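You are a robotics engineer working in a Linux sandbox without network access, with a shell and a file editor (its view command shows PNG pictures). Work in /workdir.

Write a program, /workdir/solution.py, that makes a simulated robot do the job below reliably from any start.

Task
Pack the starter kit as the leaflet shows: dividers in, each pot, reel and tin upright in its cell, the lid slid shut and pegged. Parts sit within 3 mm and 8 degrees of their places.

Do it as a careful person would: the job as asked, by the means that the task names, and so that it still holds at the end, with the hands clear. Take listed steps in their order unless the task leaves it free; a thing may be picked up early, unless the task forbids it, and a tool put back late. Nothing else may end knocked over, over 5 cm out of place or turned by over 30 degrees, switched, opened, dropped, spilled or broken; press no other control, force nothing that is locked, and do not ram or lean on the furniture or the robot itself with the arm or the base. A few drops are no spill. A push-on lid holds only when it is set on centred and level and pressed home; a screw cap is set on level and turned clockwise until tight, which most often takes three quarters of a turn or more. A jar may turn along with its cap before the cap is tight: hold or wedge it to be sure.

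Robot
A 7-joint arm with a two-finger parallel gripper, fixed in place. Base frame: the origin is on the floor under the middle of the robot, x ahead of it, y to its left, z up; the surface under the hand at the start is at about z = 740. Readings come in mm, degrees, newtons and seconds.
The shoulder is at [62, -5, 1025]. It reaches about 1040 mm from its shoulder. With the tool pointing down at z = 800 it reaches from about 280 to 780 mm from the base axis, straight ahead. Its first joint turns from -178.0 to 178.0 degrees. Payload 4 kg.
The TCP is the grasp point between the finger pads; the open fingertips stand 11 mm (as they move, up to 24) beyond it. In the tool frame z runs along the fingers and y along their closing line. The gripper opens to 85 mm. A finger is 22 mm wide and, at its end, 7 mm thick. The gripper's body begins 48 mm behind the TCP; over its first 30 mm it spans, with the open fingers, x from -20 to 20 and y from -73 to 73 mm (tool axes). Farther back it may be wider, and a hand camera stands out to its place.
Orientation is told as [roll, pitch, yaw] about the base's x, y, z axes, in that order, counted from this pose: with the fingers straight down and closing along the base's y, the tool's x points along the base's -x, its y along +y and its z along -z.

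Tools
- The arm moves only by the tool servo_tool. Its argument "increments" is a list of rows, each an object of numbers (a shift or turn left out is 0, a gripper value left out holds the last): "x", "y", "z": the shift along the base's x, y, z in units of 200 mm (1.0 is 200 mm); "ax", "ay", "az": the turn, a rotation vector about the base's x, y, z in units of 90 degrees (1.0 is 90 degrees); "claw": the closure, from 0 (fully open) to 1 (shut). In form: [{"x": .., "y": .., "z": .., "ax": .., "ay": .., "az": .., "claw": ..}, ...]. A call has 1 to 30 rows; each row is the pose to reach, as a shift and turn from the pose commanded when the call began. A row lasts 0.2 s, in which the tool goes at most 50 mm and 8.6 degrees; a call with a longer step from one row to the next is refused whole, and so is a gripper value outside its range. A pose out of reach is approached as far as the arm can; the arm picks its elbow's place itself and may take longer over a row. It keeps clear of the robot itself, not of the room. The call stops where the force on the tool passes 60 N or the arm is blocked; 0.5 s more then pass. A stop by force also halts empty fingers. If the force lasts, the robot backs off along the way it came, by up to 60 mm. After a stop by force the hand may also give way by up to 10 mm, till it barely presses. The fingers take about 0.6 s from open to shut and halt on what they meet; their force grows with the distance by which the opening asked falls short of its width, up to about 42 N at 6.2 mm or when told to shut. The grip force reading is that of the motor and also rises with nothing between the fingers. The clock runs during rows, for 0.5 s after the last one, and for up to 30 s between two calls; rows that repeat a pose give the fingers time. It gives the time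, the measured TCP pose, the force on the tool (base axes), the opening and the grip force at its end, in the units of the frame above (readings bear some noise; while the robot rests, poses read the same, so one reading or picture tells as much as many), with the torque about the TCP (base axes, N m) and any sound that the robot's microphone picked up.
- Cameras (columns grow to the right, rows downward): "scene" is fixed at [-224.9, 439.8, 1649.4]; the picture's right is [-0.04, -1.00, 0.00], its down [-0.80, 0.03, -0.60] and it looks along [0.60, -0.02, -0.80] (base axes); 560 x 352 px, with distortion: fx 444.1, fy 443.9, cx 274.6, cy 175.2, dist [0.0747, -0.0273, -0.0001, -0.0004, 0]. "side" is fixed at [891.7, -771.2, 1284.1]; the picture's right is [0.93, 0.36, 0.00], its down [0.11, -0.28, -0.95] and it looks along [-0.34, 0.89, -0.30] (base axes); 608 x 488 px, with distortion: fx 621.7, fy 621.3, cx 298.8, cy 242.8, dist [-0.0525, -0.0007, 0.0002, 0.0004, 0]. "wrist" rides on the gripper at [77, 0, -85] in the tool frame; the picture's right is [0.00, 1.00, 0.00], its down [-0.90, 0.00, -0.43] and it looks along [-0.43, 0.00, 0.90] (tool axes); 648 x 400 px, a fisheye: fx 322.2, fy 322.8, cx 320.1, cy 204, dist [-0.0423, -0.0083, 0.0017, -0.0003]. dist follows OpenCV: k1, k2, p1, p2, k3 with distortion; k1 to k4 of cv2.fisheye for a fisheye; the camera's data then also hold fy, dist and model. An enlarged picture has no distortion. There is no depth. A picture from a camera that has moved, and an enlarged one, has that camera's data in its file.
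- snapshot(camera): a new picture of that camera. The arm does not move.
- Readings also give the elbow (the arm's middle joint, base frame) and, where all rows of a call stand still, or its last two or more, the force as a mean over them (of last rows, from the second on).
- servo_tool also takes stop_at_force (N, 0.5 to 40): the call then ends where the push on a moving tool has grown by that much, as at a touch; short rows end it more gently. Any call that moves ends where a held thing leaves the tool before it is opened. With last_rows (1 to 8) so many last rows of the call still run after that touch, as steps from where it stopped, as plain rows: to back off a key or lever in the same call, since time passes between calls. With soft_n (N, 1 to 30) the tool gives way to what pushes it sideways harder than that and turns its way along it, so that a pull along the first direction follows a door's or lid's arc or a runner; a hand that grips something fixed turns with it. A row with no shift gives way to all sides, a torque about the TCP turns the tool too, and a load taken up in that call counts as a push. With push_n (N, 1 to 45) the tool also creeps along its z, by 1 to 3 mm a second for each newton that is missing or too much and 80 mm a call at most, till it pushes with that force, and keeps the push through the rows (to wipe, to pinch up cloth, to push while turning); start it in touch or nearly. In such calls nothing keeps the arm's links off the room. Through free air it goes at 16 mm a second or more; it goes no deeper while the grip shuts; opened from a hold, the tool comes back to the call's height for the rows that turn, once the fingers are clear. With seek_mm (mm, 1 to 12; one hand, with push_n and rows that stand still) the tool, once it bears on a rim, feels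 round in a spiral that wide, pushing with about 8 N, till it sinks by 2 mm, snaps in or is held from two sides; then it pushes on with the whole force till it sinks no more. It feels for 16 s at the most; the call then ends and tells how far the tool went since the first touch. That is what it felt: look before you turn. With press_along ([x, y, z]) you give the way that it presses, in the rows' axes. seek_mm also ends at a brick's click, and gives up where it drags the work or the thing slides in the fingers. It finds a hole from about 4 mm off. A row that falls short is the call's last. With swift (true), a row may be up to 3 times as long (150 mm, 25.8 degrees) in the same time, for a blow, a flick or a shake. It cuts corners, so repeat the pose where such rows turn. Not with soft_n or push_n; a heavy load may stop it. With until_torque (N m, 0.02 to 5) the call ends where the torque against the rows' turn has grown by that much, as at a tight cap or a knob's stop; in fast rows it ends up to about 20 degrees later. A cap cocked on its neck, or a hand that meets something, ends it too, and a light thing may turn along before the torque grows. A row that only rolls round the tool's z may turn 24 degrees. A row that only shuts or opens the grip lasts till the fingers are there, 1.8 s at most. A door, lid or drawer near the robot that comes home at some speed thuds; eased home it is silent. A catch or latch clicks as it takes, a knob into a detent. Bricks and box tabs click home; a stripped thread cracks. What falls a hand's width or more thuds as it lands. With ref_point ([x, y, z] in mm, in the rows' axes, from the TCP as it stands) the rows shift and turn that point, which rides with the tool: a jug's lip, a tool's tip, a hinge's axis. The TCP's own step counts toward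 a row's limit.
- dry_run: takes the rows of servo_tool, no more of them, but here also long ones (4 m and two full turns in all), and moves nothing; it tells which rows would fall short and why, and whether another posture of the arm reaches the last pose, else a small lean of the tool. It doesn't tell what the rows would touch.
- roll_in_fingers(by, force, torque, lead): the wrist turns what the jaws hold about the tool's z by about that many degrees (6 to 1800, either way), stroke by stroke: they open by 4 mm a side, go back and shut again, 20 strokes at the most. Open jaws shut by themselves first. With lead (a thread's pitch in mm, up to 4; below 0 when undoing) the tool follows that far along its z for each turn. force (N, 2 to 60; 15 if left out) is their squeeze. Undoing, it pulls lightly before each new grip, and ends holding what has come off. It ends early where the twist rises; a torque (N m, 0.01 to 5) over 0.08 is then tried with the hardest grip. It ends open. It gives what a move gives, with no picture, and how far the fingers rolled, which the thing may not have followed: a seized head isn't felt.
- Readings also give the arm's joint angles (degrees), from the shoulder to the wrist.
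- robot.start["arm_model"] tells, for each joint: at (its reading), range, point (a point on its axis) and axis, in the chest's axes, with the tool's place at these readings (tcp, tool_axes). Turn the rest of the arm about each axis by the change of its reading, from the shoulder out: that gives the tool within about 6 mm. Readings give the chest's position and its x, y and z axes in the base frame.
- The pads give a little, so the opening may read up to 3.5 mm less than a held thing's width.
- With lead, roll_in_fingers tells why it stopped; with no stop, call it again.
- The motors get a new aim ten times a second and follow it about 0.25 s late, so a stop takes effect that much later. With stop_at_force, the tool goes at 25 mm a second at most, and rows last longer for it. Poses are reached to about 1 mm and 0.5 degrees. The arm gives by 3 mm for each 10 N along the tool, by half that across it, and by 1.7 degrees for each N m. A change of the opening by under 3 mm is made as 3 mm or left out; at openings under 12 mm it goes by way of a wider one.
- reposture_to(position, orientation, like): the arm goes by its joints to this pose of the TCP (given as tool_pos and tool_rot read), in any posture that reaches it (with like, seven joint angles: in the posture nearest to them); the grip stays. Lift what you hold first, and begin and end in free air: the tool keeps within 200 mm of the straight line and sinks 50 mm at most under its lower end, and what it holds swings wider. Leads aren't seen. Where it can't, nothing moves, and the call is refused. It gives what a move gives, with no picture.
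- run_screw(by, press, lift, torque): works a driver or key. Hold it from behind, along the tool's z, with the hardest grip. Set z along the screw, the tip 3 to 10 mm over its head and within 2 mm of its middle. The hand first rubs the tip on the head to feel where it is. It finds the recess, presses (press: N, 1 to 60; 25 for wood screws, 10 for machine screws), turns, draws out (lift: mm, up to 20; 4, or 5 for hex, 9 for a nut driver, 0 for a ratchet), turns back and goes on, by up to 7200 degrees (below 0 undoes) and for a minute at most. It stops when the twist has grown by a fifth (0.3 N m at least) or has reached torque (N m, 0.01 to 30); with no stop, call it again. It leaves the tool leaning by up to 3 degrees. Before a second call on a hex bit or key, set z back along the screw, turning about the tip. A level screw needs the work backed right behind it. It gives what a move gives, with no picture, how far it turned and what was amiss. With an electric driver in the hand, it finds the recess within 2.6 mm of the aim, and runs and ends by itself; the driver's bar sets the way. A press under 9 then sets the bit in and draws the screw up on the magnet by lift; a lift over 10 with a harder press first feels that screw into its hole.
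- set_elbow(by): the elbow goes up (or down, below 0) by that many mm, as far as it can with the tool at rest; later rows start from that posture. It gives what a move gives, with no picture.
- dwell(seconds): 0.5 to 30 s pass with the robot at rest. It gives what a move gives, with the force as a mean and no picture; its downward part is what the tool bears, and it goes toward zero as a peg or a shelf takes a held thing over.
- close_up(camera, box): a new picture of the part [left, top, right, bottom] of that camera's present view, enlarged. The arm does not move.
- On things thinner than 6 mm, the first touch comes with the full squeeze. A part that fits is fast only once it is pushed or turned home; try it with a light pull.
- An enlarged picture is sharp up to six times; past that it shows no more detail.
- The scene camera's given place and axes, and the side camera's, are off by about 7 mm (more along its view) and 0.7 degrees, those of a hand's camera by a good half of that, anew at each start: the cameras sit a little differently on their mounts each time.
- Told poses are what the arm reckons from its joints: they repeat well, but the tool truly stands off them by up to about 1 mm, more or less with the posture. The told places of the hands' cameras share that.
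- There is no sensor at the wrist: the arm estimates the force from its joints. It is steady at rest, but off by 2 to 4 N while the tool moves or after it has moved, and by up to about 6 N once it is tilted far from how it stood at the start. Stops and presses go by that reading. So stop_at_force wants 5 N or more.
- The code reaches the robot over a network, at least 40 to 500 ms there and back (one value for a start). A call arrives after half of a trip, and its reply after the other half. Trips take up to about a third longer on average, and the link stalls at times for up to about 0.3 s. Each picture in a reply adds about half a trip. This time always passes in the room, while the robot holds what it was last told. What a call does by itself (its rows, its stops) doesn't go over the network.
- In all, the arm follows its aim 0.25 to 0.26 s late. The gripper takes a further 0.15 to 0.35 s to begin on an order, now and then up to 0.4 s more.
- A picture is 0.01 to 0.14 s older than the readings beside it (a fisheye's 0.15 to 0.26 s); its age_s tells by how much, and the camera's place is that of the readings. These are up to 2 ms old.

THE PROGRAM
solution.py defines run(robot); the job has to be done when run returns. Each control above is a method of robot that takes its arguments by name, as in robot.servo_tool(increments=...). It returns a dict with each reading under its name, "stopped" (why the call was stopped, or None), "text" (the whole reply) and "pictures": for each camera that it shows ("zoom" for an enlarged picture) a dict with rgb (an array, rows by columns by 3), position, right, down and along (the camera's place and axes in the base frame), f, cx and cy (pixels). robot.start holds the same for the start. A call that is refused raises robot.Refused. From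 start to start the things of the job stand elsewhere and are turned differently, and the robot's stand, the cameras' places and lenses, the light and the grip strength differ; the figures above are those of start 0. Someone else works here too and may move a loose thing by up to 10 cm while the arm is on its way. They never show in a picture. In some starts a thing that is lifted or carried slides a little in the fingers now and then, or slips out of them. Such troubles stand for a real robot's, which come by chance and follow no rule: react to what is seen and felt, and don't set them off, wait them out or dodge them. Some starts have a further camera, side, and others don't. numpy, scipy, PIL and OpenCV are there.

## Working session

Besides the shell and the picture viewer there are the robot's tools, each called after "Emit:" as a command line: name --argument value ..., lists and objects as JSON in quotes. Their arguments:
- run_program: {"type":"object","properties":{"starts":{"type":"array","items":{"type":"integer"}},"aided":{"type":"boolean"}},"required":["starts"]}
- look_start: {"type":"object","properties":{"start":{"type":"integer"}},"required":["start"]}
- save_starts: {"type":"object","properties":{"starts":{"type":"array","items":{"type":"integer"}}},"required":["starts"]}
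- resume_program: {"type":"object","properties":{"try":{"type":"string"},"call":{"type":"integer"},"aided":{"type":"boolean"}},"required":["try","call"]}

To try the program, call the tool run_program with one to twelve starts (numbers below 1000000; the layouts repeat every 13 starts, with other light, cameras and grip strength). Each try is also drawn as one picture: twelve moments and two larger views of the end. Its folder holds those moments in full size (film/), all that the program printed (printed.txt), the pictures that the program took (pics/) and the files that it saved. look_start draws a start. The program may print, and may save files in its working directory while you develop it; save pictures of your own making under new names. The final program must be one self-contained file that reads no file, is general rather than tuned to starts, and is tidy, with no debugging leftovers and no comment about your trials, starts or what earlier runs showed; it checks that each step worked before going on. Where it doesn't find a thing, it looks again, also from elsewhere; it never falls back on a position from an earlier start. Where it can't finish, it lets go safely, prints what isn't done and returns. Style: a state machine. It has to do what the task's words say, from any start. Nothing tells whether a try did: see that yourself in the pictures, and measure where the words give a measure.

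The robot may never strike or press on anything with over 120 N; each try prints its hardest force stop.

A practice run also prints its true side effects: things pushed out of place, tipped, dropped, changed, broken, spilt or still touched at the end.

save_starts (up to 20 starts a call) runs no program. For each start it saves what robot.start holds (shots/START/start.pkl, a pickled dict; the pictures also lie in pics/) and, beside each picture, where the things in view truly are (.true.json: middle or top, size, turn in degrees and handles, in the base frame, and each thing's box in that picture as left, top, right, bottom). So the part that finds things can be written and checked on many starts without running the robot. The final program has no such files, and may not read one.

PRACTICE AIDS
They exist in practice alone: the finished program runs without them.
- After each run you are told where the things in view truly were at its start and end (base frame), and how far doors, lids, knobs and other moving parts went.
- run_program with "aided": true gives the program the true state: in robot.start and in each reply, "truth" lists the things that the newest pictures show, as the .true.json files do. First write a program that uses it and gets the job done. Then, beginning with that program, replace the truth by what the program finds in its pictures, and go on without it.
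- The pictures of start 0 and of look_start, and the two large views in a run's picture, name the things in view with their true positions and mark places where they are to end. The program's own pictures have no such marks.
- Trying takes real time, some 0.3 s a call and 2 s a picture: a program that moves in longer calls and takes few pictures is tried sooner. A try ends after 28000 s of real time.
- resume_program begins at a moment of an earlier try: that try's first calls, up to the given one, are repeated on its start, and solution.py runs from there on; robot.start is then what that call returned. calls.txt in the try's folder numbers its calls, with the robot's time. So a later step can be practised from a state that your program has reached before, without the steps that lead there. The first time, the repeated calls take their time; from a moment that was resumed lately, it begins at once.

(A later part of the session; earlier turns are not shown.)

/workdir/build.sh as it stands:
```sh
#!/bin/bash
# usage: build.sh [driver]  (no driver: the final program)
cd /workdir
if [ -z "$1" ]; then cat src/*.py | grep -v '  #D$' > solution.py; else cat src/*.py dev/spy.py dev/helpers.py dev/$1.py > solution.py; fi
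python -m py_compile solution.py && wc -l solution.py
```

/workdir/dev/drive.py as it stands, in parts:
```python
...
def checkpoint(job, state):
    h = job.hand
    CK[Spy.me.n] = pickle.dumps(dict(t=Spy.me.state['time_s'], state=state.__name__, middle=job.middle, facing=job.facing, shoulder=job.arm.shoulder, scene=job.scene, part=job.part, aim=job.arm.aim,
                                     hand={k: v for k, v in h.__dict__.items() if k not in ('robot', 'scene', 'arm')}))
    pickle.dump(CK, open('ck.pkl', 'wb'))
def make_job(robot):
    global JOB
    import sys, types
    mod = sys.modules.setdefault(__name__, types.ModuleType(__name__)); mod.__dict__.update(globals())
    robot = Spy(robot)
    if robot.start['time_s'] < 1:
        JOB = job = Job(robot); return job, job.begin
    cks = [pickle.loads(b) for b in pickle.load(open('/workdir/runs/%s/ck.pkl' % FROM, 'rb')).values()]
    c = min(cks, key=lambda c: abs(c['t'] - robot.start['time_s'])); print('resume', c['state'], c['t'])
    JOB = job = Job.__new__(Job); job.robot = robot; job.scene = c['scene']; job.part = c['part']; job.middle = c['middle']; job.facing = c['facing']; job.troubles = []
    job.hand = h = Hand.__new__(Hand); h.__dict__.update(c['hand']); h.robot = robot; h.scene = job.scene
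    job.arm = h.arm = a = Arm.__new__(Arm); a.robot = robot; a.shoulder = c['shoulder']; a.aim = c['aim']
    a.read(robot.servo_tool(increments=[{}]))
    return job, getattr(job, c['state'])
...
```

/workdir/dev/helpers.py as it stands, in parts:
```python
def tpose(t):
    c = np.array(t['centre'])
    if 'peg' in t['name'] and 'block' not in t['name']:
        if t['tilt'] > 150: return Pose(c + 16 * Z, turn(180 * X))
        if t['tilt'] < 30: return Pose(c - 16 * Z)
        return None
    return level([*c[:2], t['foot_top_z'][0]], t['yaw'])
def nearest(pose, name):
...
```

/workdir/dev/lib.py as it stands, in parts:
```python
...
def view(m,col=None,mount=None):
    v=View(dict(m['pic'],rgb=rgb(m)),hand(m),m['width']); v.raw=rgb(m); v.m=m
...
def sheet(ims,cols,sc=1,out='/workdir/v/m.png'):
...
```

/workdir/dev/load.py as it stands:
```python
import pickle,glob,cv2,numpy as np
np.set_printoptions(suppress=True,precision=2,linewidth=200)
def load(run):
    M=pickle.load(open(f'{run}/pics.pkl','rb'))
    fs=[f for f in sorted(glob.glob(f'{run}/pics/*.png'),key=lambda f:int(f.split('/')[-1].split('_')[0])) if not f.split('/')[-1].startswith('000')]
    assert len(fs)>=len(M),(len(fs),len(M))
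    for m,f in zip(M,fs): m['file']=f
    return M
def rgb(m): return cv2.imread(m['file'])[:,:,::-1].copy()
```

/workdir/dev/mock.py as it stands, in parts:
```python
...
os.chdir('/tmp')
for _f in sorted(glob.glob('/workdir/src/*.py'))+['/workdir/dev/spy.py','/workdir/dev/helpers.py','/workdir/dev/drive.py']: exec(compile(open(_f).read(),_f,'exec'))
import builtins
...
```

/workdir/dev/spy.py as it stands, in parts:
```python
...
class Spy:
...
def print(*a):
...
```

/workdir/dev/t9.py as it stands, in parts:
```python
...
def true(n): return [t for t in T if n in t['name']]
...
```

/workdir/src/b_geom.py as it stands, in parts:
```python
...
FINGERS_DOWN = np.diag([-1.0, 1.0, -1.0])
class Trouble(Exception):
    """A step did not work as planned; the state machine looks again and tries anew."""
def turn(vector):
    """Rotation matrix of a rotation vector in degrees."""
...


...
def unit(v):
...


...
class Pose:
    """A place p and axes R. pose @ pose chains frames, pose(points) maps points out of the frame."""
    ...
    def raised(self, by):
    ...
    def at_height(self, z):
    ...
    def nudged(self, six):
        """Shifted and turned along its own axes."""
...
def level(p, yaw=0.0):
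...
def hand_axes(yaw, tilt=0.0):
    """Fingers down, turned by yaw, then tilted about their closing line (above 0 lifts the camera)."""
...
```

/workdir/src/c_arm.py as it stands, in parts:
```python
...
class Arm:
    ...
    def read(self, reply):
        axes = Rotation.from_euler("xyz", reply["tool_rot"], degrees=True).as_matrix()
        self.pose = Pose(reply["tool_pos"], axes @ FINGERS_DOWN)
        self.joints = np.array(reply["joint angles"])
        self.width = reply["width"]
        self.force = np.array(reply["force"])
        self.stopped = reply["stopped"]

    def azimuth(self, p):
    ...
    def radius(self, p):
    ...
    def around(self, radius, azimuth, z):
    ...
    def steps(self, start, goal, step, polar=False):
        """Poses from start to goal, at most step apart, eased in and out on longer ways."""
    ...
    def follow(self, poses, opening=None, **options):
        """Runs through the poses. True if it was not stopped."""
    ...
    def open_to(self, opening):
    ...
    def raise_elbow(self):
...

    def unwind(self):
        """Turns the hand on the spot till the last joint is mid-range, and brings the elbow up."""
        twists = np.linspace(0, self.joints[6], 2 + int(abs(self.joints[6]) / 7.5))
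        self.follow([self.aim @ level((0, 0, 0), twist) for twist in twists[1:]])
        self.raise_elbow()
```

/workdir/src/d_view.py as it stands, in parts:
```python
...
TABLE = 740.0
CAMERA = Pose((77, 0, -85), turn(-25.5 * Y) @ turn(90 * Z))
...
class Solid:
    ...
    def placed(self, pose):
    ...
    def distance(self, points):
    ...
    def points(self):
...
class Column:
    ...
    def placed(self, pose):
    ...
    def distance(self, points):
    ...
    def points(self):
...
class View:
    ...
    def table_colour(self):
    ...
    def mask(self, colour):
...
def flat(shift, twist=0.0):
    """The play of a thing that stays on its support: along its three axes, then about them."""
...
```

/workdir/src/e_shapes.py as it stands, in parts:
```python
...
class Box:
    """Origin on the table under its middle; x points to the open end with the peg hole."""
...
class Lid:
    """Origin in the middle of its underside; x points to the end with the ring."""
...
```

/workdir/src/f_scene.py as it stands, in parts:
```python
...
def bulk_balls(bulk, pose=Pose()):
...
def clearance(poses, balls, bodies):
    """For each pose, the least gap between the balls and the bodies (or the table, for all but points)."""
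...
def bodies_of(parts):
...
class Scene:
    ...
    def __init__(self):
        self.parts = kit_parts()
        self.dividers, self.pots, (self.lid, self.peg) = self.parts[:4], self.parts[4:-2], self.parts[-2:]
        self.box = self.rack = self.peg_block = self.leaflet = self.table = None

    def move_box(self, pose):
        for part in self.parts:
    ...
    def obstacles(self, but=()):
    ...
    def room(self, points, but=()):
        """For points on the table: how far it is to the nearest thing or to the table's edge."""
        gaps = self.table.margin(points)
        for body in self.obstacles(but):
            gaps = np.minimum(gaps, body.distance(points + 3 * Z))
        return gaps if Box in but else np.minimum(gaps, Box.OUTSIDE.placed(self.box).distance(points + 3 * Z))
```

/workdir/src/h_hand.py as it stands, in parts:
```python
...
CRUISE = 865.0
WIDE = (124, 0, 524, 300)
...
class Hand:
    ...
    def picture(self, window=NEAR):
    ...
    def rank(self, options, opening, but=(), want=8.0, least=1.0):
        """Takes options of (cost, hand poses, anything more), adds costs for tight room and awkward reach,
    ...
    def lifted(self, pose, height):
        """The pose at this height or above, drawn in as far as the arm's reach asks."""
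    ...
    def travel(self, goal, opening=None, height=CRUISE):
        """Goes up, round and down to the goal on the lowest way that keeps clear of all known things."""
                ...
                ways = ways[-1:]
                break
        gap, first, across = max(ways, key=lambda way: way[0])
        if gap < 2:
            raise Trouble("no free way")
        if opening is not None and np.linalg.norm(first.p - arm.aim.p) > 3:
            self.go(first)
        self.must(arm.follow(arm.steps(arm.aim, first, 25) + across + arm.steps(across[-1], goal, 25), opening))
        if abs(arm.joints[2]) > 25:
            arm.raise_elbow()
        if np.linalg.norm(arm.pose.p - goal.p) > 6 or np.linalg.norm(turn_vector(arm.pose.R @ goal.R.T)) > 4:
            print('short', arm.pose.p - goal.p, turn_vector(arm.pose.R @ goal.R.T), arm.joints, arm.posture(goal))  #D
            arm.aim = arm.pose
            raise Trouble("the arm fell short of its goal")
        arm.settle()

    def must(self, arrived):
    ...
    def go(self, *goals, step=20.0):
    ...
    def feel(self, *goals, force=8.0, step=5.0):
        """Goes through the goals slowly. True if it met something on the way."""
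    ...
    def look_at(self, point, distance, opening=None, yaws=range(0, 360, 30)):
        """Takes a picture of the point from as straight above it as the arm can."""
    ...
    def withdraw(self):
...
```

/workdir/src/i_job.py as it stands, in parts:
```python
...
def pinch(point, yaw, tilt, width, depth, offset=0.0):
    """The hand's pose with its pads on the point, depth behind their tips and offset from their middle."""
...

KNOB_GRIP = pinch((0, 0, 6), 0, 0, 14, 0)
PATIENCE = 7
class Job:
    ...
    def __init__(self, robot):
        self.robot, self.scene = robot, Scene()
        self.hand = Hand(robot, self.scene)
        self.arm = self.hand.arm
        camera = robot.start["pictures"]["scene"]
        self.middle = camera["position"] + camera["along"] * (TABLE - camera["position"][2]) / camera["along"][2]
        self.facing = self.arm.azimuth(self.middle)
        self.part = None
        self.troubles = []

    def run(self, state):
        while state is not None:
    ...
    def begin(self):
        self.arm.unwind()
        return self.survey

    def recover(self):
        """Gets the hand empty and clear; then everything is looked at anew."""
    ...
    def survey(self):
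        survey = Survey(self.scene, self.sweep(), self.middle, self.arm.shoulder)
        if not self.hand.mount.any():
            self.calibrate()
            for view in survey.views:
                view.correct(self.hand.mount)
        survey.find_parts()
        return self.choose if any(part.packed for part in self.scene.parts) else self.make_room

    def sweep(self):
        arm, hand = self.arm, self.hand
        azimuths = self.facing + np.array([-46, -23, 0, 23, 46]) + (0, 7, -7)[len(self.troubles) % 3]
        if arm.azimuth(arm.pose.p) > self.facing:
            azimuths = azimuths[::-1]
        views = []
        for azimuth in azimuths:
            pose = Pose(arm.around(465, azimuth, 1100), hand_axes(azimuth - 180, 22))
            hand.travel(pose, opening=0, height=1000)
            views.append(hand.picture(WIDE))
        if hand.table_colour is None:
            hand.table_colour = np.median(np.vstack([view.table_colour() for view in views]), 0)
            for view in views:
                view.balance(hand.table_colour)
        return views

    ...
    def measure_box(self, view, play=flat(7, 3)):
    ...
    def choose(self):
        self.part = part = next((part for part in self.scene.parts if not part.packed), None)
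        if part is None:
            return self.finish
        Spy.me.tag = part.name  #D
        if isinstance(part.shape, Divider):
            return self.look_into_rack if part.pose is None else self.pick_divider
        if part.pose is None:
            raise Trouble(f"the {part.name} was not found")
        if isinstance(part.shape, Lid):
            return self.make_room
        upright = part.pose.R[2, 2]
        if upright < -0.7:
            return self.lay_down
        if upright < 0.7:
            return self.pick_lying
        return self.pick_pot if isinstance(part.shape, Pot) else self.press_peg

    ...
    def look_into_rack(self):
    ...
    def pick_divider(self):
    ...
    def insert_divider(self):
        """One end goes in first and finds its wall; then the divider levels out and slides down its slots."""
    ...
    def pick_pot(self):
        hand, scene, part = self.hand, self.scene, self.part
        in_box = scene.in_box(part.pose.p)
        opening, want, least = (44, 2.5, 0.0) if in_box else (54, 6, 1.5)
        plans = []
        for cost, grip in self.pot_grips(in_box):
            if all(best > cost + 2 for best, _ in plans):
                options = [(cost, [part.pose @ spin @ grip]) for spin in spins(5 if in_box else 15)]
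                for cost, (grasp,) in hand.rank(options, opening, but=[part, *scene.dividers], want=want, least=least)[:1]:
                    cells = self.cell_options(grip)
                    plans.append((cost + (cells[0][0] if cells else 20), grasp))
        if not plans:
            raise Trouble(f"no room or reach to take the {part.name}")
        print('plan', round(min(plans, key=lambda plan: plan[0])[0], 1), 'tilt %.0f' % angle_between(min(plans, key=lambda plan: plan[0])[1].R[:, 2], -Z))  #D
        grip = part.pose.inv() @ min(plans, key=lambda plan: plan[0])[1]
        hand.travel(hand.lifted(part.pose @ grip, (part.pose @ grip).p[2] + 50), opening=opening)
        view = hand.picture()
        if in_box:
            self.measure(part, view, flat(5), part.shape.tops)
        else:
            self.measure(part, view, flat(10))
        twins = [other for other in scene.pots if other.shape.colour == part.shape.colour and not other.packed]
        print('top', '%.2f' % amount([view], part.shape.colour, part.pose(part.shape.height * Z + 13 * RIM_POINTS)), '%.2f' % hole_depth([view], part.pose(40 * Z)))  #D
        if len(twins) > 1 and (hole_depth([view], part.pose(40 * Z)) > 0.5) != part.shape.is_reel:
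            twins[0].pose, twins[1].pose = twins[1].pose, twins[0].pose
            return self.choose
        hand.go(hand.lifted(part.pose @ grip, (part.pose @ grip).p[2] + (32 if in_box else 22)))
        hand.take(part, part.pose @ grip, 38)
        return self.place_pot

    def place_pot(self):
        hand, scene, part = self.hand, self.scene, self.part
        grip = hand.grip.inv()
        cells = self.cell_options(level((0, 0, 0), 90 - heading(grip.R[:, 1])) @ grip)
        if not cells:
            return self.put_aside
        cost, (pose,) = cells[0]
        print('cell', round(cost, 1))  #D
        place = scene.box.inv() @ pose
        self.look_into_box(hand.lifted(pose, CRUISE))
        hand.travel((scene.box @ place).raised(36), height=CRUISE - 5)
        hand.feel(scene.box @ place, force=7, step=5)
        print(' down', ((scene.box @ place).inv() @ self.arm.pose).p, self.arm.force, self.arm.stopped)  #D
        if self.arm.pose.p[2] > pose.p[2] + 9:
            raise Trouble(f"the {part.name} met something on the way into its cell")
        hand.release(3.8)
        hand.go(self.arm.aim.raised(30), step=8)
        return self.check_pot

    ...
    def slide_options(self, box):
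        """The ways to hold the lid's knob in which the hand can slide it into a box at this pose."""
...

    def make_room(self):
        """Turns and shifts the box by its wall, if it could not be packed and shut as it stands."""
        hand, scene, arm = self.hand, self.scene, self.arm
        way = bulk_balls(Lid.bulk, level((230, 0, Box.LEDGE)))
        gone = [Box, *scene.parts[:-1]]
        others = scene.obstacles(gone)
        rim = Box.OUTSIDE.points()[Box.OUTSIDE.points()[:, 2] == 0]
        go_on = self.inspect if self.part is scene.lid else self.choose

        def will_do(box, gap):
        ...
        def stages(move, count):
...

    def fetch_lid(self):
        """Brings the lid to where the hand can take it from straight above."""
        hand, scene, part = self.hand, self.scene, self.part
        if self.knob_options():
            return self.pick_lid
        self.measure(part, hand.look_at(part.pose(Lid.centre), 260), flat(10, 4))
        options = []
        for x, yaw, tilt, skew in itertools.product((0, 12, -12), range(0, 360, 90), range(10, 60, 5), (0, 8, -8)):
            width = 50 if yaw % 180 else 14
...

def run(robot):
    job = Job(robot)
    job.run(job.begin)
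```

```bash
cd /workdir; cat > dev/ed.py <<'EOF'
def sub(path, old, new, count=1):
    path='/workdir/src/'+path if '/' not in path else path
    s=open(path).read(); assert old in s, (path, old); open(path,'w').write(s.replace(old,new,count))
def between(path, a, b, new):
    path='/workdir/src/'+path if '/' not in path else path
    s=open(path).read(); i=s.index(a); j=s.index(b,i) if b else len(s); open(path,'w').write(s[:i]+new+s[j:])
EOF
python - <<'EOF'
exec(open('/workdir/dev/ed.py').read())
between('c_arm.py','    def unwind(self):',None,'''    def unwind(self):
        """Turns the hand on the spot till the last joint is mid-range."""
        twists = np.linspace(0, self.joints[6], 2 + int(abs(self.joints[6]) / 7.5))
        self.follow([self.aim @ level((0, 0, 0), twist) for twist in twists[1:]])

    def straighten(self):
        """High in free air: takes the twist out of the upper arm."""
        if abs(self.joints[2]) > 25:
            angles = Rotation.from_matrix(self.aim.R @ FINGERS_DOWN).as_euler("xyz", degrees=True)
            plain = [self.azimuth(self.aim.p), 10, 0, 90, 0, 60, 0]
            try:
                self.read(self.robot.reposture_to(position=self.aim.p.tolist(), orientation=angles.tolist(), like=plain))
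                self.aim = self.pose
            except self.robot.Refused:
                print('reposture refused', self.joints)  #D
                self.raise_elbow()
''')
sub('h_hand.py','''        if abs(arm.joints[2]) > 25:
            arm.raise_elbow()
''','''        if goal.p[2] > 1050:
            arm.straighten()
        elif abs(arm.joints[2]) > 25:
            arm.raise_elbow()
''')
p='i_job.py'
sub(p,'''        self.arm.unwind()
        return self.survey
''','''        self.arm.unwind()
        self.overlook(self.arm.azimuth(self.arm.pose.p))
        return self.survey
''')
sub(p,'''            pose = Pose(arm.around(465, azimuth, 1100), hand_axes(azimuth - 180, 22))
            hand.travel(pose, opening=0, height=1000)
''','''            self.overlook(azimuth)
''')
sub(p,'''    def sweep(self):
''','''    def overlook(self, azimuth):
        self.hand.travel(Pose(self.arm.around(465, azimuth, 1100), hand_axes(azimuth - 180, 22)), opening=0, height=1000)

    def sweep(self):
''')
sub(p,'''        return self.choose if any(part.packed for part in self.scene.parts) else self.make_room
''','''        self.box_placed = False
        return self.choose
''')
sub(p,'''        self.part = None
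        self.troubles = []
''','''        self.part = None
        self.box_placed = False
        self.troubles = []
''')
sub(p,'''        if isinstance(part.shape, Divider):
            return self.look_into_rack''','''        if not self.box_placed and not self.scene.lid.packed:
            return self.make_room
        if isinstance(part.shape, Divider):
            return self.look_into_rack''')
sub(p,'''        if isinstance(part.shape, Lid):
            return self.make_room
''','''        if isinstance(part.shape, Lid):
            return self.inspect
''')
sub(p,'''        if not cells:
            return self.put_aside
''','''        if not cells or not all(divider.packed for divider in scene.dividers):
            return self.put_aside
''')
between(p,'    def make_room(self):','    def fetch_lid(self):','''    def will_do(self, box, gap):
        """Could a box at this pose be packed and shut, with this much to spare?"""
        scene, gone = self.scene, [Box, *self.scene.parts[:-1]]
        return (max(self.arm.radius(box(part.home.p)) for part in scene.pots) < 735 - 2 * gap
                and clearance([box], LID_WAY, scene.obstacles(gone))[0] > gap
                and self.hand.rank(self.slide_options(box), 30, but=gone, least=gap))

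    def box_moves(self):
        """Ways to drag the box to a better place, as (cost, move, grip on its wall, pots in the way)."""
        scene = self.scene
        loose = [pot for pot in scene.pots if pot.pose is not None and not pot.packed]
        foot = Box.OUTSIDE.points()[Box.OUTSIDE.points()[:, 2] == 0]
        least = min(10, scene.room(scene.box(foot), [Box, *loose]).min() - 2)
        grips = [pinch((along, side * 56.5, 50), yaw, 0, 9, 0)
                 for along in (-6, 45, -60) for side in (1, -1) for yaw in (0, 180)]
        shifts, best = range(-150, 151, 25), np.inf
        for cost, move in sorted((np.hypot(x, y) / 2 + abs(twist), (x, y, 0, 0, 0, twist))
                                 for x in shifts for y in shifts for twist in range(-120, 121, 10)):
            path = stages(scene.box, move, 9)
            if cost > best:
                return
            if self.will_do(path[-1], 25):
                swept = np.vstack([box(foot) for box in path])
                options = [(abs(grip.p[0]) / 30, [box @ grip for box in path], grip) for grip in grips]
                options = scene.room(swept, [Box, *loose]).min() > least and self.hand.rank(options, 24, but=[Box], least=8)
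                if options:
                    in_way = [pot for pot in loose if bodies_of([pot])[0].distance(swept + 3 * Z).min() < 10]
                    best = min(best, cost + 60 * len(in_way))
                    yield cost + 60 * len(in_way), move, options[0][2], in_way

    def make_room(self):
        """Turns and shifts the box by its wall, if it could not be packed and shut as it stands."""
        hand, scene, arm = self.hand, self.scene, self.arm
        scene.reserved = []
        moves = [] if self.will_do(scene.box, 10) else list(self.box_moves())
        if not moves:
            self.box_placed = True
            return self.choose
        _, move, grip, in_way = min(moves, key=lambda move: move[0])
        print('turn box', move, grip.p, [pot.name for pot in in_way])  #D
        if in_way:
            scene.reserved = [Box.OUTSIDE.placed(box) for box in stages(scene.box, move, 9)]
            self.part = in_way[0]
            return self.pick_pot
        self.measure_box(hand.look_at(scene.box(50 * Z), 230))
        hand.travel((scene.box @ grip).raised(20), opening=22)
        if hand.feel(scene.box @ grip):
            raise Trouble("met something on the way down to the box's wall")
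        arm.open_to(0)
        if not 6 < arm.width < 11:
            raise Trouble("the fingers did not close on the box's wall")
        path = stages(scene.box, move, 3 + int(np.hypot(*move[:2]) / 6 + abs(move[5]) / 2))
        hand.must(arm.follow([box @ grip for box in path]))
        scene.move_box(path[-1])
        arm.open_to(20)
        hand.go(arm.aim.raised(30))
        self.measure_box(hand.look_at(scene.box(50 * Z), 230), flat(14, 8))
        return self.choose

''')
sub(p,'''KNOB_GRIP = ''','''def stages(start, move, count):
    return [start.nudged(share * np.array(move)) for share in np.linspace(0, 1, count)]


LID_WAY = bulk_balls(Lid.bulk, level((230, 0, Box.LEDGE)))
KNOB_GRIP = ''')
sub('f_scene.py','''self.leaflet = self.table = None
''','''self.leaflet = self.table = None
        self.reserved = []
''')
sub('f_scene.py','''        for body in self.obstacles(but):
            gaps = np.minimum(gaps, body.distance(points + 3 * Z))''','''        for body in self.obstacles(but) + self.reserved:
            gaps = np.minimum(gaps, body.distance(points + 3 * Z))''')
sub('dev/drive.py',"job.troubles = []","job.troubles = []; job.box_placed = c.get('box_placed', True)")
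sub('dev/drive.py',"state=state.__name__,","state=state.__name__, box_placed=job.box_placed,")
EOF
cat > dev/drop.py <<'EOF'
exec(open('/workdir/dev/drive.py').read().replace('def run(robot)', 'def run0(robot)'))
def examine_views(job, point):
    hand = job.hand; az = job.arm.azimuth(point)
    for turned, tilt in ((0, 25), (-110, 0), (110, 0), (0, -5)):
        sight = CAMERA(250 * unit(np.array([0, -0.17, 1])))
        options = [(abs(t - tilt) / 5 + abs(y) / 20, [Pose(point - hand_axes(az - 180 + turned + y, t) @ sight, hand_axes(az - 180 + turned + y, t))]) for y in (0, 20, -20, 40, -40) for t in range(-20, 70, 5)]
        (pose,), = hand.choose('look', options, 0, want=25, least=12)
        hand.travel(pose, 0); hand.picture(WIDE)
def drop(job, rng):
    hand, arm, part, scene = job.hand, job.arm, job.part, job.scene
    goal = Pose(scene.box(part.home.p), arm.aim.R).at_height(CRUISE)
    goal = Pose(goal.p, turn(rng.uniform(-50, 50) * Z) @ goal.R)
    first = hand.lifted(arm.aim, CRUISE); hand.go(first)
    poses = arm.steps(first, goal, 30, True); k = max(1, int(rng.uniform(0.1, 1.15) * len(poses)))
    arm.follow(poses[:k]) if k > 3 else None
    rest = (poses[k:] if k > 3 else poses)[:4] or [poses[-1]]
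    hand.held = None; lost = (arm.aim @ hand.grip)(part.shape.centre)
    arm.follow(rest, opening=arm.width + 14); arm.follow([arm.aim] * 5)
    part.pose = None; print('dropped', part.name, lost); Spy.me.tag = 'drop ' + part.name
    hand.go(hand.lifted(arm.aim, 930))
    examine_views(job, np.r_[lost[:2], TABLE + 20])
    name = {'peg': 'locking', 'lid': 'sliding'}.get(part.name, part.name.split()[0])
    print('now', [(t['centre'], t['yaw'], t['tilt'], t['foot_top_z']) for t in true(name)]); checkpoint(job, job.survey)
def run(robot):
    job, state = make_job(robot); seed = int(abs(robot.start['tool_pos'][0]) * 10); rng = np.random.default_rng(seed)
    mode = seed % 2 if MODE is None else MODE
    try:
        state = state(); state = state(); job.box_placed = True
        for part in job.scene.parts[:4]:
            job.part = part; Spy.me.tag = part.name
            try:
                if part.pose is None: job.look_into_rack()
                job.pick_divider()
                if mode == 1 or (part is job.scene.parts[0] and rng.random() < 0.4): job.insert_divider()
                else: drop(job, rng)
            except Trouble as t: print('Trouble', t); job.hand.withdraw()
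        if mode == 1:
            for index in rng.permutation(8):
                job.part = part = job.scene.pots[index]; Spy.me.tag = part.name
                try:
                    if job.pick_pot().__name__ == 'place_pot':
                        if rng.random() < 0.3: job.place_pot(); part.packed = True
                        else: drop(job, rng)
                except Trouble as t: print('Trouble', t); job.hand.withdraw()
        Spy.me.tag = 'end'; job.sweep(); checkpoint(job, job.survey)
    except Exception: print(traceback.format_exc())
MODE = 0
EOF
./build.sh drop
```

```text
1981 solution.py
```

Emit:
run_program --starts '[69,67,68,70,71,73]' --aided true

```text
start 69: the program ran to its end; ended at 271 s after 125 calls; force stops 0; side effects: none; picture: runs/020_start69/film.png
truly, at the start (base frame, mm): kit box middle [503.0, 519.0, 771.0], turned -51.0 degrees; long divider middle [617.0, 284.0, 759.0], turned -54.0 degrees; short divider middle [530.0, 220.0, 759.0], turned -54.0 degrees; short divider middle [559.0, 242.0, 759.0], turned -54.0 degrees; short divider middle [588.0, 263.0, 759.0], turned -54.0 degrees; red bead pot middle [277.0, 612.0, 760.0], turned 44.0 degrees; yellow bead pot middle [449.0, 400.0, 760.0], turned 140.0 degrees; green bead pot middle [163.0, 616.0, 760.0], turned -176.0 degrees; purple bead pot middle [247.0, 850.0, 760.0], turned -100.0 degrees; pink bead pot middle [312.0, 659.0, 760.0], turned 148.0 degrees; white thread reel middle [246.0, 745.0, 760.0], turned -119.0 degrees; blue thread reel middle [400.0, 714.0, 760.0], turned 97.0 degrees; clasp tin middle [318.0, 395.0, 759.0], turned 166.0 degrees; sliding lid middle [720.0, 351.0, 752.0], turned 138.0 degrees; locking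 peg middle [269.0, 514.0, 756.0], turned -16.0 degrees; divider rack middle [574.0, 252.0, 746.0], turned -54.0 degrees
truly, at the end (base frame, mm): kit box middle [503.0, 519.0, 771.0], turned -51.0 degrees; long divider middle [495.0, 520.0, 750.0], turned -34.0 degrees; short divider middle [530.0, 227.0, 767.0], turned -53.0 degrees; short divider middle [436.0, 569.0, 781.0], turned -1.0 degrees; short divider middle [664.0, 385.0, 746.0], turned -140.0 degrees; red bead pot middle [277.0, 612.0, 760.0], turned 44.0 degrees; yellow bead pot middle [449.0, 400.0, 760.0], turned 140.0 degrees; green bead pot middle [163.0, 616.0, 760.0], turned -176.0 degrees; purple bead pot middle [247.0, 850.0, 760.0], turned -100.0 degrees; pink bead pot middle [312.0, 659.0, 760.0], turned 148.0 degrees; white thread reel middle [246.0, 745.0, 760.0], turned -119.0 degrees; blue thread reel middle [400.0, 714.0, 760.0], turned 97.0 degrees; clasp tin middle [318.0, 395.0, 759.0], turned 166.0 degrees; sliding lid middle [720.0, 351.0, 752.0], turned 138.0 degrees; locking peg middle [269.0, 514.0, 756.0], turned -16.0 degrees

start 67: the program ran to its end; ended at 236 s after 115 calls; force stops 0; side effects: none; picture: runs/020_start67/film.png
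truly, at the start (base frame, mm): kit box middle [504.0, 472.0, 771.0], turned -52.0 degrees; long divider middle [711.0, 220.0, 759.0], turned -48.0 degrees; short divider middle [630.0, 148.0, 759.0], turned -48.0 degrees; short divider middle [657.0, 172.0, 759.0], turned -48.0 degrees; short divider middle [684.0, 196.0, 759.0], turned -48.0 degrees; red bead pot middle [446.0, 715.0, 760.0], turned 54.0 degrees; yellow bead pot middle [299.0, 469.0, 760.0], turned -113.0 degrees; green bead pot middle [512.0, 682.0, 760.0], turned 170.0 degrees; purple bead pot middle [369.0, 406.0, 760.0], turned 104.0 degrees; pink bead pot middle [206.0, 655.0, 760.0], turned -150.0 degrees; white thread reel middle [253.0, 577.0, 760.0], turned 140.0 degrees; blue thread reel middle [311.0, 758.0, 760.0], turned -70.0 degrees; clasp tin middle [314.0, 607.0, 759.0], turned 30.0 degrees; sliding lid middle [799.0, 337.0, 752.0], turned 137.0 degrees; locking peg middle [568.0, 328.0, 756.0], turned -136.0 degrees; peg block middle [481.0, 325.0, 751.0], turned -45.0 degrees
truly, at the end (base frame, mm): kit box middle [503.0, 472.0, 771.0], turned -52.0 degrees; long divider middle [499.0, 477.0, 762.0], turned -52.0 degrees; short divider middle [504.0, 499.0, 750.0], turned -50.0 degrees; short divider middle [620.0, 293.0, 754.0], turned -49.0 degrees; short divider middle [556.0, 459.0, 753.0], turned -52.0 degrees; red bead pot middle [446.0, 715.0, 760.0], turned 54.0 degrees; yellow bead pot middle [299.0, 469.0, 760.0], turned -113.0 degrees; green bead pot middle [512.0, 682.0, 760.0], turned 170.0 degrees; purple bead pot middle [369.0, 406.0, 760.0], turned 104.0 degrees; pink bead pot middle [206.0, 655.0, 760.0], turned -150.0 degrees; white thread reel middle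 [253.0, 577.0, 760.0], turned 140.0 degrees; blue thread reel middle [311.0, 758.0, 760.0], turned -70.0 degrees; clasp tin middle [314.0, 607.0, 759.0], turned 30.0 degrees; sliding lid middle [799.0, 337.0, 752.0], turned 137.0 degrees; locking peg middle [568.0, 328.0, 756.0], turned -136.0 degrees

start 68: the program ran to its end; ended at 269 s after 121 calls; force stops 0; side effects: none; picture: runs/020_start68/film.png
truly, at the start (base frame, mm): kit box middle [437.0, 300.0, 771.0], turned 135.0 degrees; long divider middle [586.0, 110.0, 759.0], turned -73.0 degrees; short divider middle [482.0, 79.0, 759.0], turned -73.0 degrees; short divider middle [517.0, 89.0, 759.0], turned -73.0 degrees; short divider middle [551.0, 100.0, 759.0], turned -73.0 degrees; red bead pot middle [142.0, 395.0, 760.0], turned -45.0 degrees; yellow bead pot middle [598.0, 385.0, 760.0], turned 55.0 degrees; green bead pot middle [97.0, 622.0, 760.0], turned 61.0 degrees; purple bead pot middle [264.0, 490.0, 760.0], turned -39.0 degrees; pink bead pot middle [223.0, 401.0, 760.0], turned 128.0 degrees; white thread reel middle [290.0, 554.0, 760.0], turned -20.0 degrees; blue thread reel middle [455.0, 520.0, 760.0], turned 49.0 degrees; clasp tin middle [257.0, 325.0, 759.0], turned 48.0 degrees; sliding lid middle [784.0, 154.0, 752.0], turned 125.0 degrees; locking peg middle [646.0, 325.0, 756.0], turned -54.0 degrees
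truly, at the end (base frame, mm): kit box middle [437.0, 300.0, 771.0], turned 135.0 degrees; long divider middle [448.0, 313.0, 773.0], turned -46.0 degrees; short divider middle [414.0, 303.0, 762.0], turned -48.0 degrees; short divider middle [483.0, 88.0, 755.0], turned -71.0 degrees; short divider middle [470.0, 261.0, 764.0], turned -67.0 degrees; red bead pot middle [142.0, 395.0, 760.0], turned -45.0 degrees; yellow bead pot middle [598.0, 385.0, 760.0], turned 55.0 degrees; green bead pot middle [97.0, 622.0, 760.0], turned 61.0 degrees; purple bead pot middle [264.0, 490.0, 760.0], turned -39.0 degrees; pink bead pot middle [223.0, 401.0, 760.0], turned 128.0 degrees; white thread reel middle [290.0, 554.0, 760.0], turned -20.0 degrees; blue thread reel middle [455.0, 520.0, 760.0], turned 49.0 degrees; clasp tin middle [257.0, 325.0, 759.0], turned 48.0 degrees; sliding lid middle [784.0, 154.0, 752.0], turned 125.0 degrees; locking peg middle [646.0, 325.0, 756.0], turned -54.0 degrees

start 70: the program ran to its end; ended at 293 s after 131 calls; force stops 0; side effects: none; picture: runs/020_start70/film.png
truly, at the start (base frame, mm): kit box middle [463.0, 376.0, 771.0], turned -44.0 degrees; long divider middle [655.0, 149.0, 759.0], turned -27.0 degrees; short divider middle [606.0, 52.0, 759.0], turned -27.0 degrees; short divider middle [623.0, 84.0, 759.0], turned -27.0 degrees; short divider middle [639.0, 116.0, 759.0], turned -27.0 degrees; red bead pot middle [354.0, 317.0, 760.0], turned 62.0 degrees; yellow bead pot middle [93.0, 534.0, 760.0], turned -5.0 degrees; green bead pot middle [162.0, 573.0, 760.0], turned 152.0 degrees; purple bead pot middle [527.0, 487.0, 760.0], turned -47.0 degrees; pink bead pot middle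 [227.0, 445.0, 760.0], turned 23.0 degrees; white thread reel middle [248.0, 537.0, 760.0], turned 37.0 degrees; blue thread reel middle [397.0, 638.0, 760.0], turned -27.0 degrees; clasp tin middle [490.0, 556.0, 759.0], turned -12.0 degrees; sliding lid middle [799.0, 229.0, 752.0], turned -44.0 degrees; locking peg middle [583.0, 482.0, 756.0], turned -159.0 degrees; peg block middle [445.0, 219.0, 751.0], turned -45.0 degrees
truly, at the end (base frame, mm): kit box middle [463.0, 376.0, 771.0], turned -44.0 degrees; long divider middle [460.0, 391.0, 805.0], turned 7.0 degrees; short divider middle [448.0, 347.0, 783.0], turned -28.0 degrees; short divider middle [447.0, 434.0, 793.0], turned -66.0 degrees; short divider middle [496.0, 349.0, 783.0], turned -59.0 degrees; red bead pot middle [354.0, 317.0, 760.0], turned 62.0 degrees; yellow bead pot middle [93.0, 534.0, 760.0], turned -5.0 degrees; green bead pot middle [162.0, 573.0, 760.0], turned 152.0 degrees; purple bead pot middle [527.0, 487.0, 760.0], turned -47.0 degrees; pink bead pot middle [227.0, 445.0, 760.0], turned 23.0 degrees; white thread reel middle [248.0, 537.0, 760.0], turned 37.0 degrees; blue thread reel middle [397.0, 638.0, 760.0], turned -27.0 degrees; clasp tin middle [490.0, 556.0, 759.0], turned -12.0 degrees; sliding lid middle [799.0, 229.0, 752.0], turned -44.0 degrees; locking peg middle [583.0, 482.0, 756.0], turned -159.0 degrees

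start 71: the program ran to its end; ended at 254 s after 123 calls; force stops 0; side effects: none; picture: runs/020_start71/film.png
truly, at the start (base frame, mm): kit box middle [462.0, 365.0, 771.0], turned 129.0 degrees; long divider middle [653.0, 177.0, 759.0], turned -42.0 degrees; short divider middle [580.0, 97.0, 759.0], turned -42.0 degrees; short divider middle [604.0, 123.0, 759.0], turned -42.0 degrees; short divider middle [628.0, 150.0, 759.0], turned -42.0 degrees; red bead pot middle [283.0, 652.0, 760.0], turned -124.0 degrees; yellow bead pot middle [345.0, 606.0, 760.0], turned 116.0 degrees; green bead pot middle [240.0, 421.0, 760.0], turned 21.0 degrees; purple bead pot middle [247.0, 548.0, 760.0], turned 87.0 degrees; pink bead pot middle [596.0, 389.0, 760.0], turned 63.0 degrees; white thread reel middle [166.0, 659.0, 760.0], turned 31.0 degrees; blue thread reel middle [307.0, 326.0, 760.0], turned 159.0 degrees; clasp tin middle [195.0, 489.0, 759.0], turned 86.0 degrees; sliding lid middle [770.0, 227.0, 752.0], turned -50.0 degrees; locking peg middle [397.0, 528.0, 756.0], turned 80.0 degrees; peg block middle [410.0, 255.0, 751.0], turned -45.0 degrees
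truly, at the end (base frame, mm): kit box middle [462.0, 365.0, 771.0], turned 129.0 degrees; long divider middle [466.0, 360.0, 762.0], turned -51.0 degrees; short divider middle [438.0, 364.0, 750.0], turned -54.0 degrees; short divider middle [627.0, 133.0, 752.0], turned -43.0 degrees; short divider middle [457.0, 410.0, 750.0], turned -47.0 degrees; red bead pot middle [283.0, 652.0, 760.0], turned -124.0 degrees; yellow bead pot middle [345.0, 606.0, 760.0], turned 116.0 degrees; green bead pot middle [240.0, 421.0, 760.0], turned 21.0 degrees; purple bead pot middle [247.0, 548.0, 760.0], turned 87.0 degrees; pink bead pot middle [596.0, 389.0, 760.0], turned 63.0 degrees; white thread reel middle [166.0, 659.0, 760.0], turned 31.0 degrees; blue thread reel middle [307.0, 326.0, 760.0], turned 159.0 degrees; clasp tin middle [195.0, 489.0, 759.0], turned 86.0 degrees; sliding lid middle [770.0, 227.0, 752.0], turned -50.0 degrees; locking peg middle [397.0, 528.0, 756.0], turned 80.0 degrees

start 73: the program ran to its end; ended at 301 s after 136 calls; force stops 0; side effects: none; picture: runs/020_start73/film.png
truly, at the start (base frame, mm): kit box middle [423.0, 307.0, 771.0], turned 45.0 degrees; long divider middle [704.0, 77.0, 759.0], turned -30.0 degrees; short divider middle [650.0, -16.0, 759.0], turned -30.0 degrees; short divider middle [668.0, 15.0, 759.0], turned -30.0 degrees; short divider middle [686.0, 46.0, 759.0], turned -30.0 degrees; red bead pot middle [464.0, 587.0, 760.0], turned -116.0 degrees; yellow bead pot middle [392.0, 566.0, 760.0], turned -140.0 degrees; green bead pot middle [477.0, 683.0, 760.0], turned -41.0 degrees; purple bead pot middle [567.0, 508.0, 760.0], turned -1.0 degrees; pink bead pot middle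 [595.0, 282.0, 760.0], turned 22.0 degrees; white thread reel middle [258.0, 521.0, 760.0], turned -145.0 degrees; blue thread reel middle [414.0, 473.0, 760.0], turned -39.0 degrees; clasp tin middle [503.0, 486.0, 759.0], turned -46.0 degrees; sliding lid middle [872.0, 141.0, 752.0], turned -48.0 degrees; locking peg middle [521.0, 112.0, 756.0], turned -114.0 degrees; peg block middle [481.0, 184.0, 751.0], turned -45.0 degrees
truly, at the end (base frame, mm): kit box middle [423.0, 307.0, 771.0], turned 45.0 degrees; long divider middle [432.0, 303.0, 773.0], turned 29.0 degrees; short divider middle [584.0, 192.0, 754.0], turned -32.0 degrees; short divider middle [424.0, 308.0, 776.0], turned -9.0 degrees; short divider middle [366.0, 251.0, 764.0], turned -20.0 degrees; red bead pot middle [464.0, 587.0, 760.0], turned -116.0 degrees; yellow bead pot middle [392.0, 566.0, 760.0], turned -140.0 degrees; green bead pot middle [477.0, 683.0, 760.0], turned -41.0 degrees; purple bead pot middle [567.0, 508.0, 760.0], turned -1.0 degrees; pink bead pot middle [595.0, 282.0, 760.0], turned 22.0 degrees; white thread reel middle [258.0, 521.0, 760.0], turned -145.0 degrees; blue thread reel middle [414.0, 473.0, 760.0], turned -39.0 degrees; clasp tin middle [503.0, 486.0, 759.0], turned -46.0 degrees; sliding lid middle [872.0, 141.0, 752.0], turned -48.0 degrees; locking peg middle [521.0, 112.0, 756.0], turned -114.0 degrees
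```

```bash
cd /workdir; cat > dev/t15.py <<'EOF'
exec(open('/workdir/dev/lib.py').read())
import sys
ims=[]
for r in sys.argv[1:]:
    M=load(r); D=[m for m in M if m['tag'].startswith('drop')]
    ims.append(rgb(D[-1])[:,:,::-1]) 
    print(r,len(D),rgb(D[-1]).shape)
sheet(ims,3,0.72)
EOF
python dev/t15.py runs/020_*; grep -h -E "Trouble|Error|refused" runs/020_*/log.txt | head
```

```text
runs/020_start67 12 (648, 648, 3)
runs/020_start68 12 (648, 648, 3)
runs/020_start69 16 (648, 648, 3)
runs/020_start70 16 (648, 648, 3)
runs/020_start71 12 (648, 648, 3)
runs/020_start73 16 (648, 648, 3)
[44 98s] Trouble the divider jammed in its slots
[122 269s] reposture refused [ 61.6   7.6 -35.   94.    6.7  57.9  -5.5]
```

View /workdir/v/m.png

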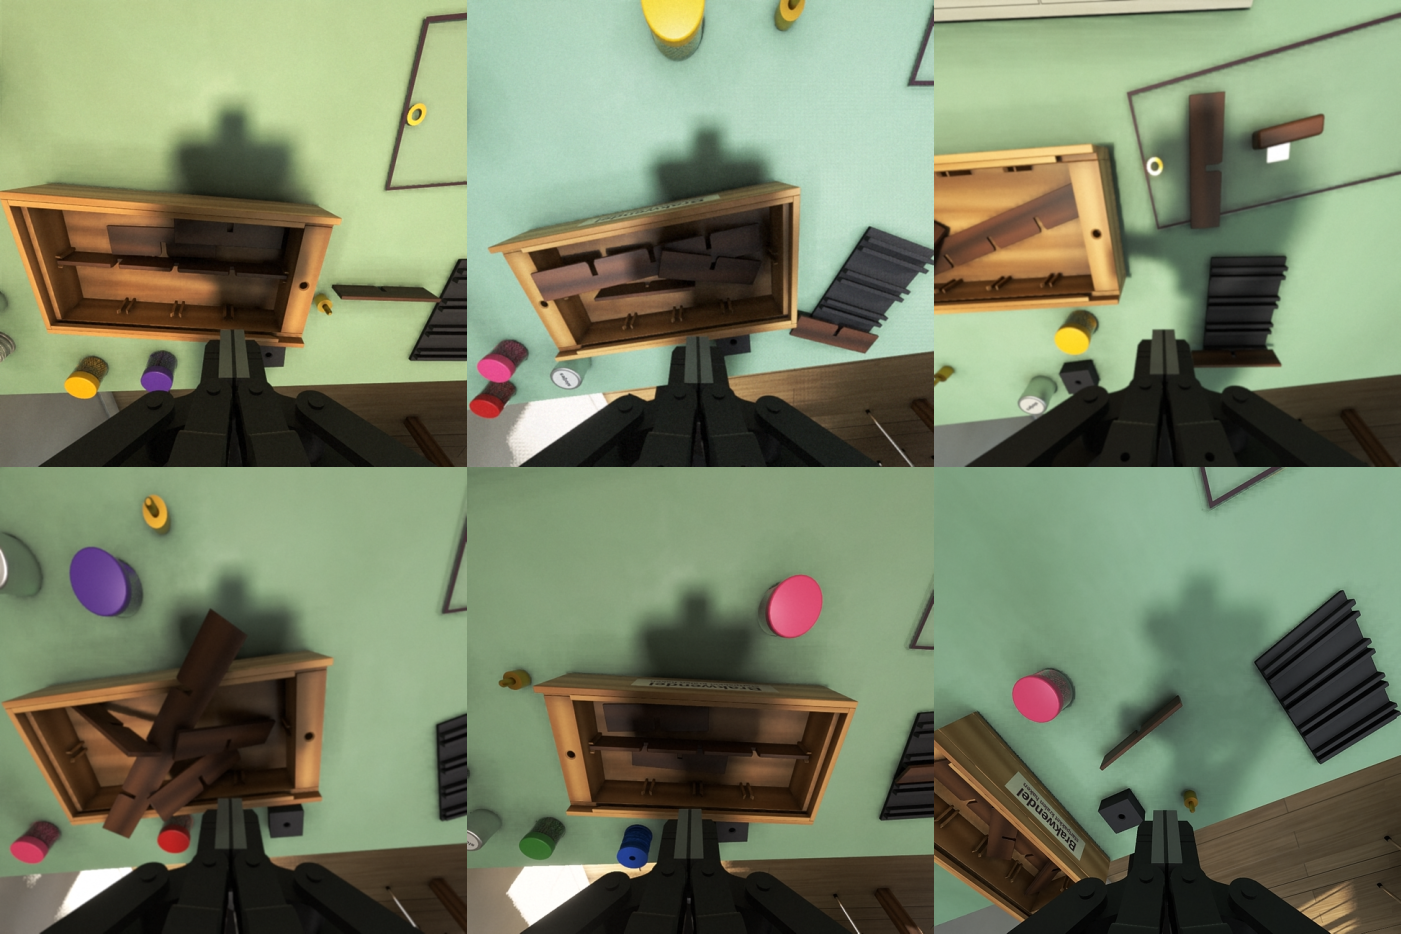

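```bash
cd /workdir; sed -i 's/^MODE = 0/MODE = 1/' dev/drop.py; ./build.sh drop; grep -v -E "found|leaflet" runs/020_start68/log.txt | sed -n 1,22p | cut -c1-160; cat > dev/t16.py <<'EOF'
exec(open('/workdir/dev/lib.py').read())
import sys
ims=[]
for r in sys.argv[1:]:
    M=load(r); D=[m for m in M if m['tag'].startswith('drop')]; col=np.median(np.vstack([view(m).table_colour() for m in M[:5]]),0)
    v=view(D[-4],col)
    a=(255*(v.raw[:,:,::-1]/255.)**0.6).astype(np.uint8); b=np.dstack([v.mask('dark')*0.3,v.mask('wood')*0.6,v.mask('brown')])*255
    ims+=[a[100:520],b.astype(np.uint8)[100:520]]
sheet(ims,4,0.55)
EOF
python dev/t16.py runs/020_*
```

```text
1981 solution.py
[26 55s] calib [-2.5 -0.9 -5.4  0.   0.1 -0.5] [0.62, 0.67, 0.68, 0.9, 0.67, 0.91] err [ 4.6 -5.   0. ] 0.1
[26 55s] hole [0.20000000298023224, 0.6299999952316284]
[28 64s] rack 0.86 long divider [0.9, 0.46, 0.6, 0.51]
[28 64s] rack 0.86 short divider [0.94, 0.97, 0.97]
[28 64s] rack 0.86 short divider [0.94, 0.97]
[28 64s] rack 0.86 short divider [0.94]
[30 69s] measure long divider 0.88 [-0.1 -0.2  0. ] err [-0.1 -0.7  0. ] -0.5
[33 74s] take long divider 4.0 [-0.4 -0.1 -0.5]
[36 80s] held long divider tool [-0.2  0.   0.3] tilt 0
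[36 80s] box 0.80 [-2.8 -0.4] -0.11 err [ 2.3 -3.3  0. ] 0.0
[39 86s]  level [ 1.7 -0.1 41. ] [ 1.2 -1.5  2.5]
[40 90s]   stop: stopped in row 11: the force on the tool changed by as much as was asked; the commanded pose now lies on the r
[40 90s]  down 0 [ 0.3 -0.  21.7] [ 0.  -1.5  1.7]
[41 92s]   stop: stopped in row 5: the force on the tool changed by as much as was asked; the commanded pose now lies on the ro
[41 92s]  down 1.2 [ 0.1  0.3 21.7] [-0.1 -0.8  1.6]
[42 94s]   stop: stopped in row 5: the force on the tool changed by as much as was asked; the commanded pose now lies on the ro
[42 94s]  down -1.2 [-0.1 -0.3 21.6] [ 0.2 -0.6  1.3]
[43 96s]   stop: stopped in row 5: the force on the tool changed by as much as was asked; the commanded pose now lies on the ro
[43 96s]  down 2.2 [ 0.6  2.4 21.9] [-0.4 -0.7  0.8]
[44 98s]   stop: stopped in row 6: the force on the tool changed by as much as was asked; the commanded pose now lies on the ro
[44 98s]  down -2.2 [-0.2 -1.7 21.4] [-0.7 -1.6  1.8]
[44 98s] Trouble the divider jammed in its slots
```

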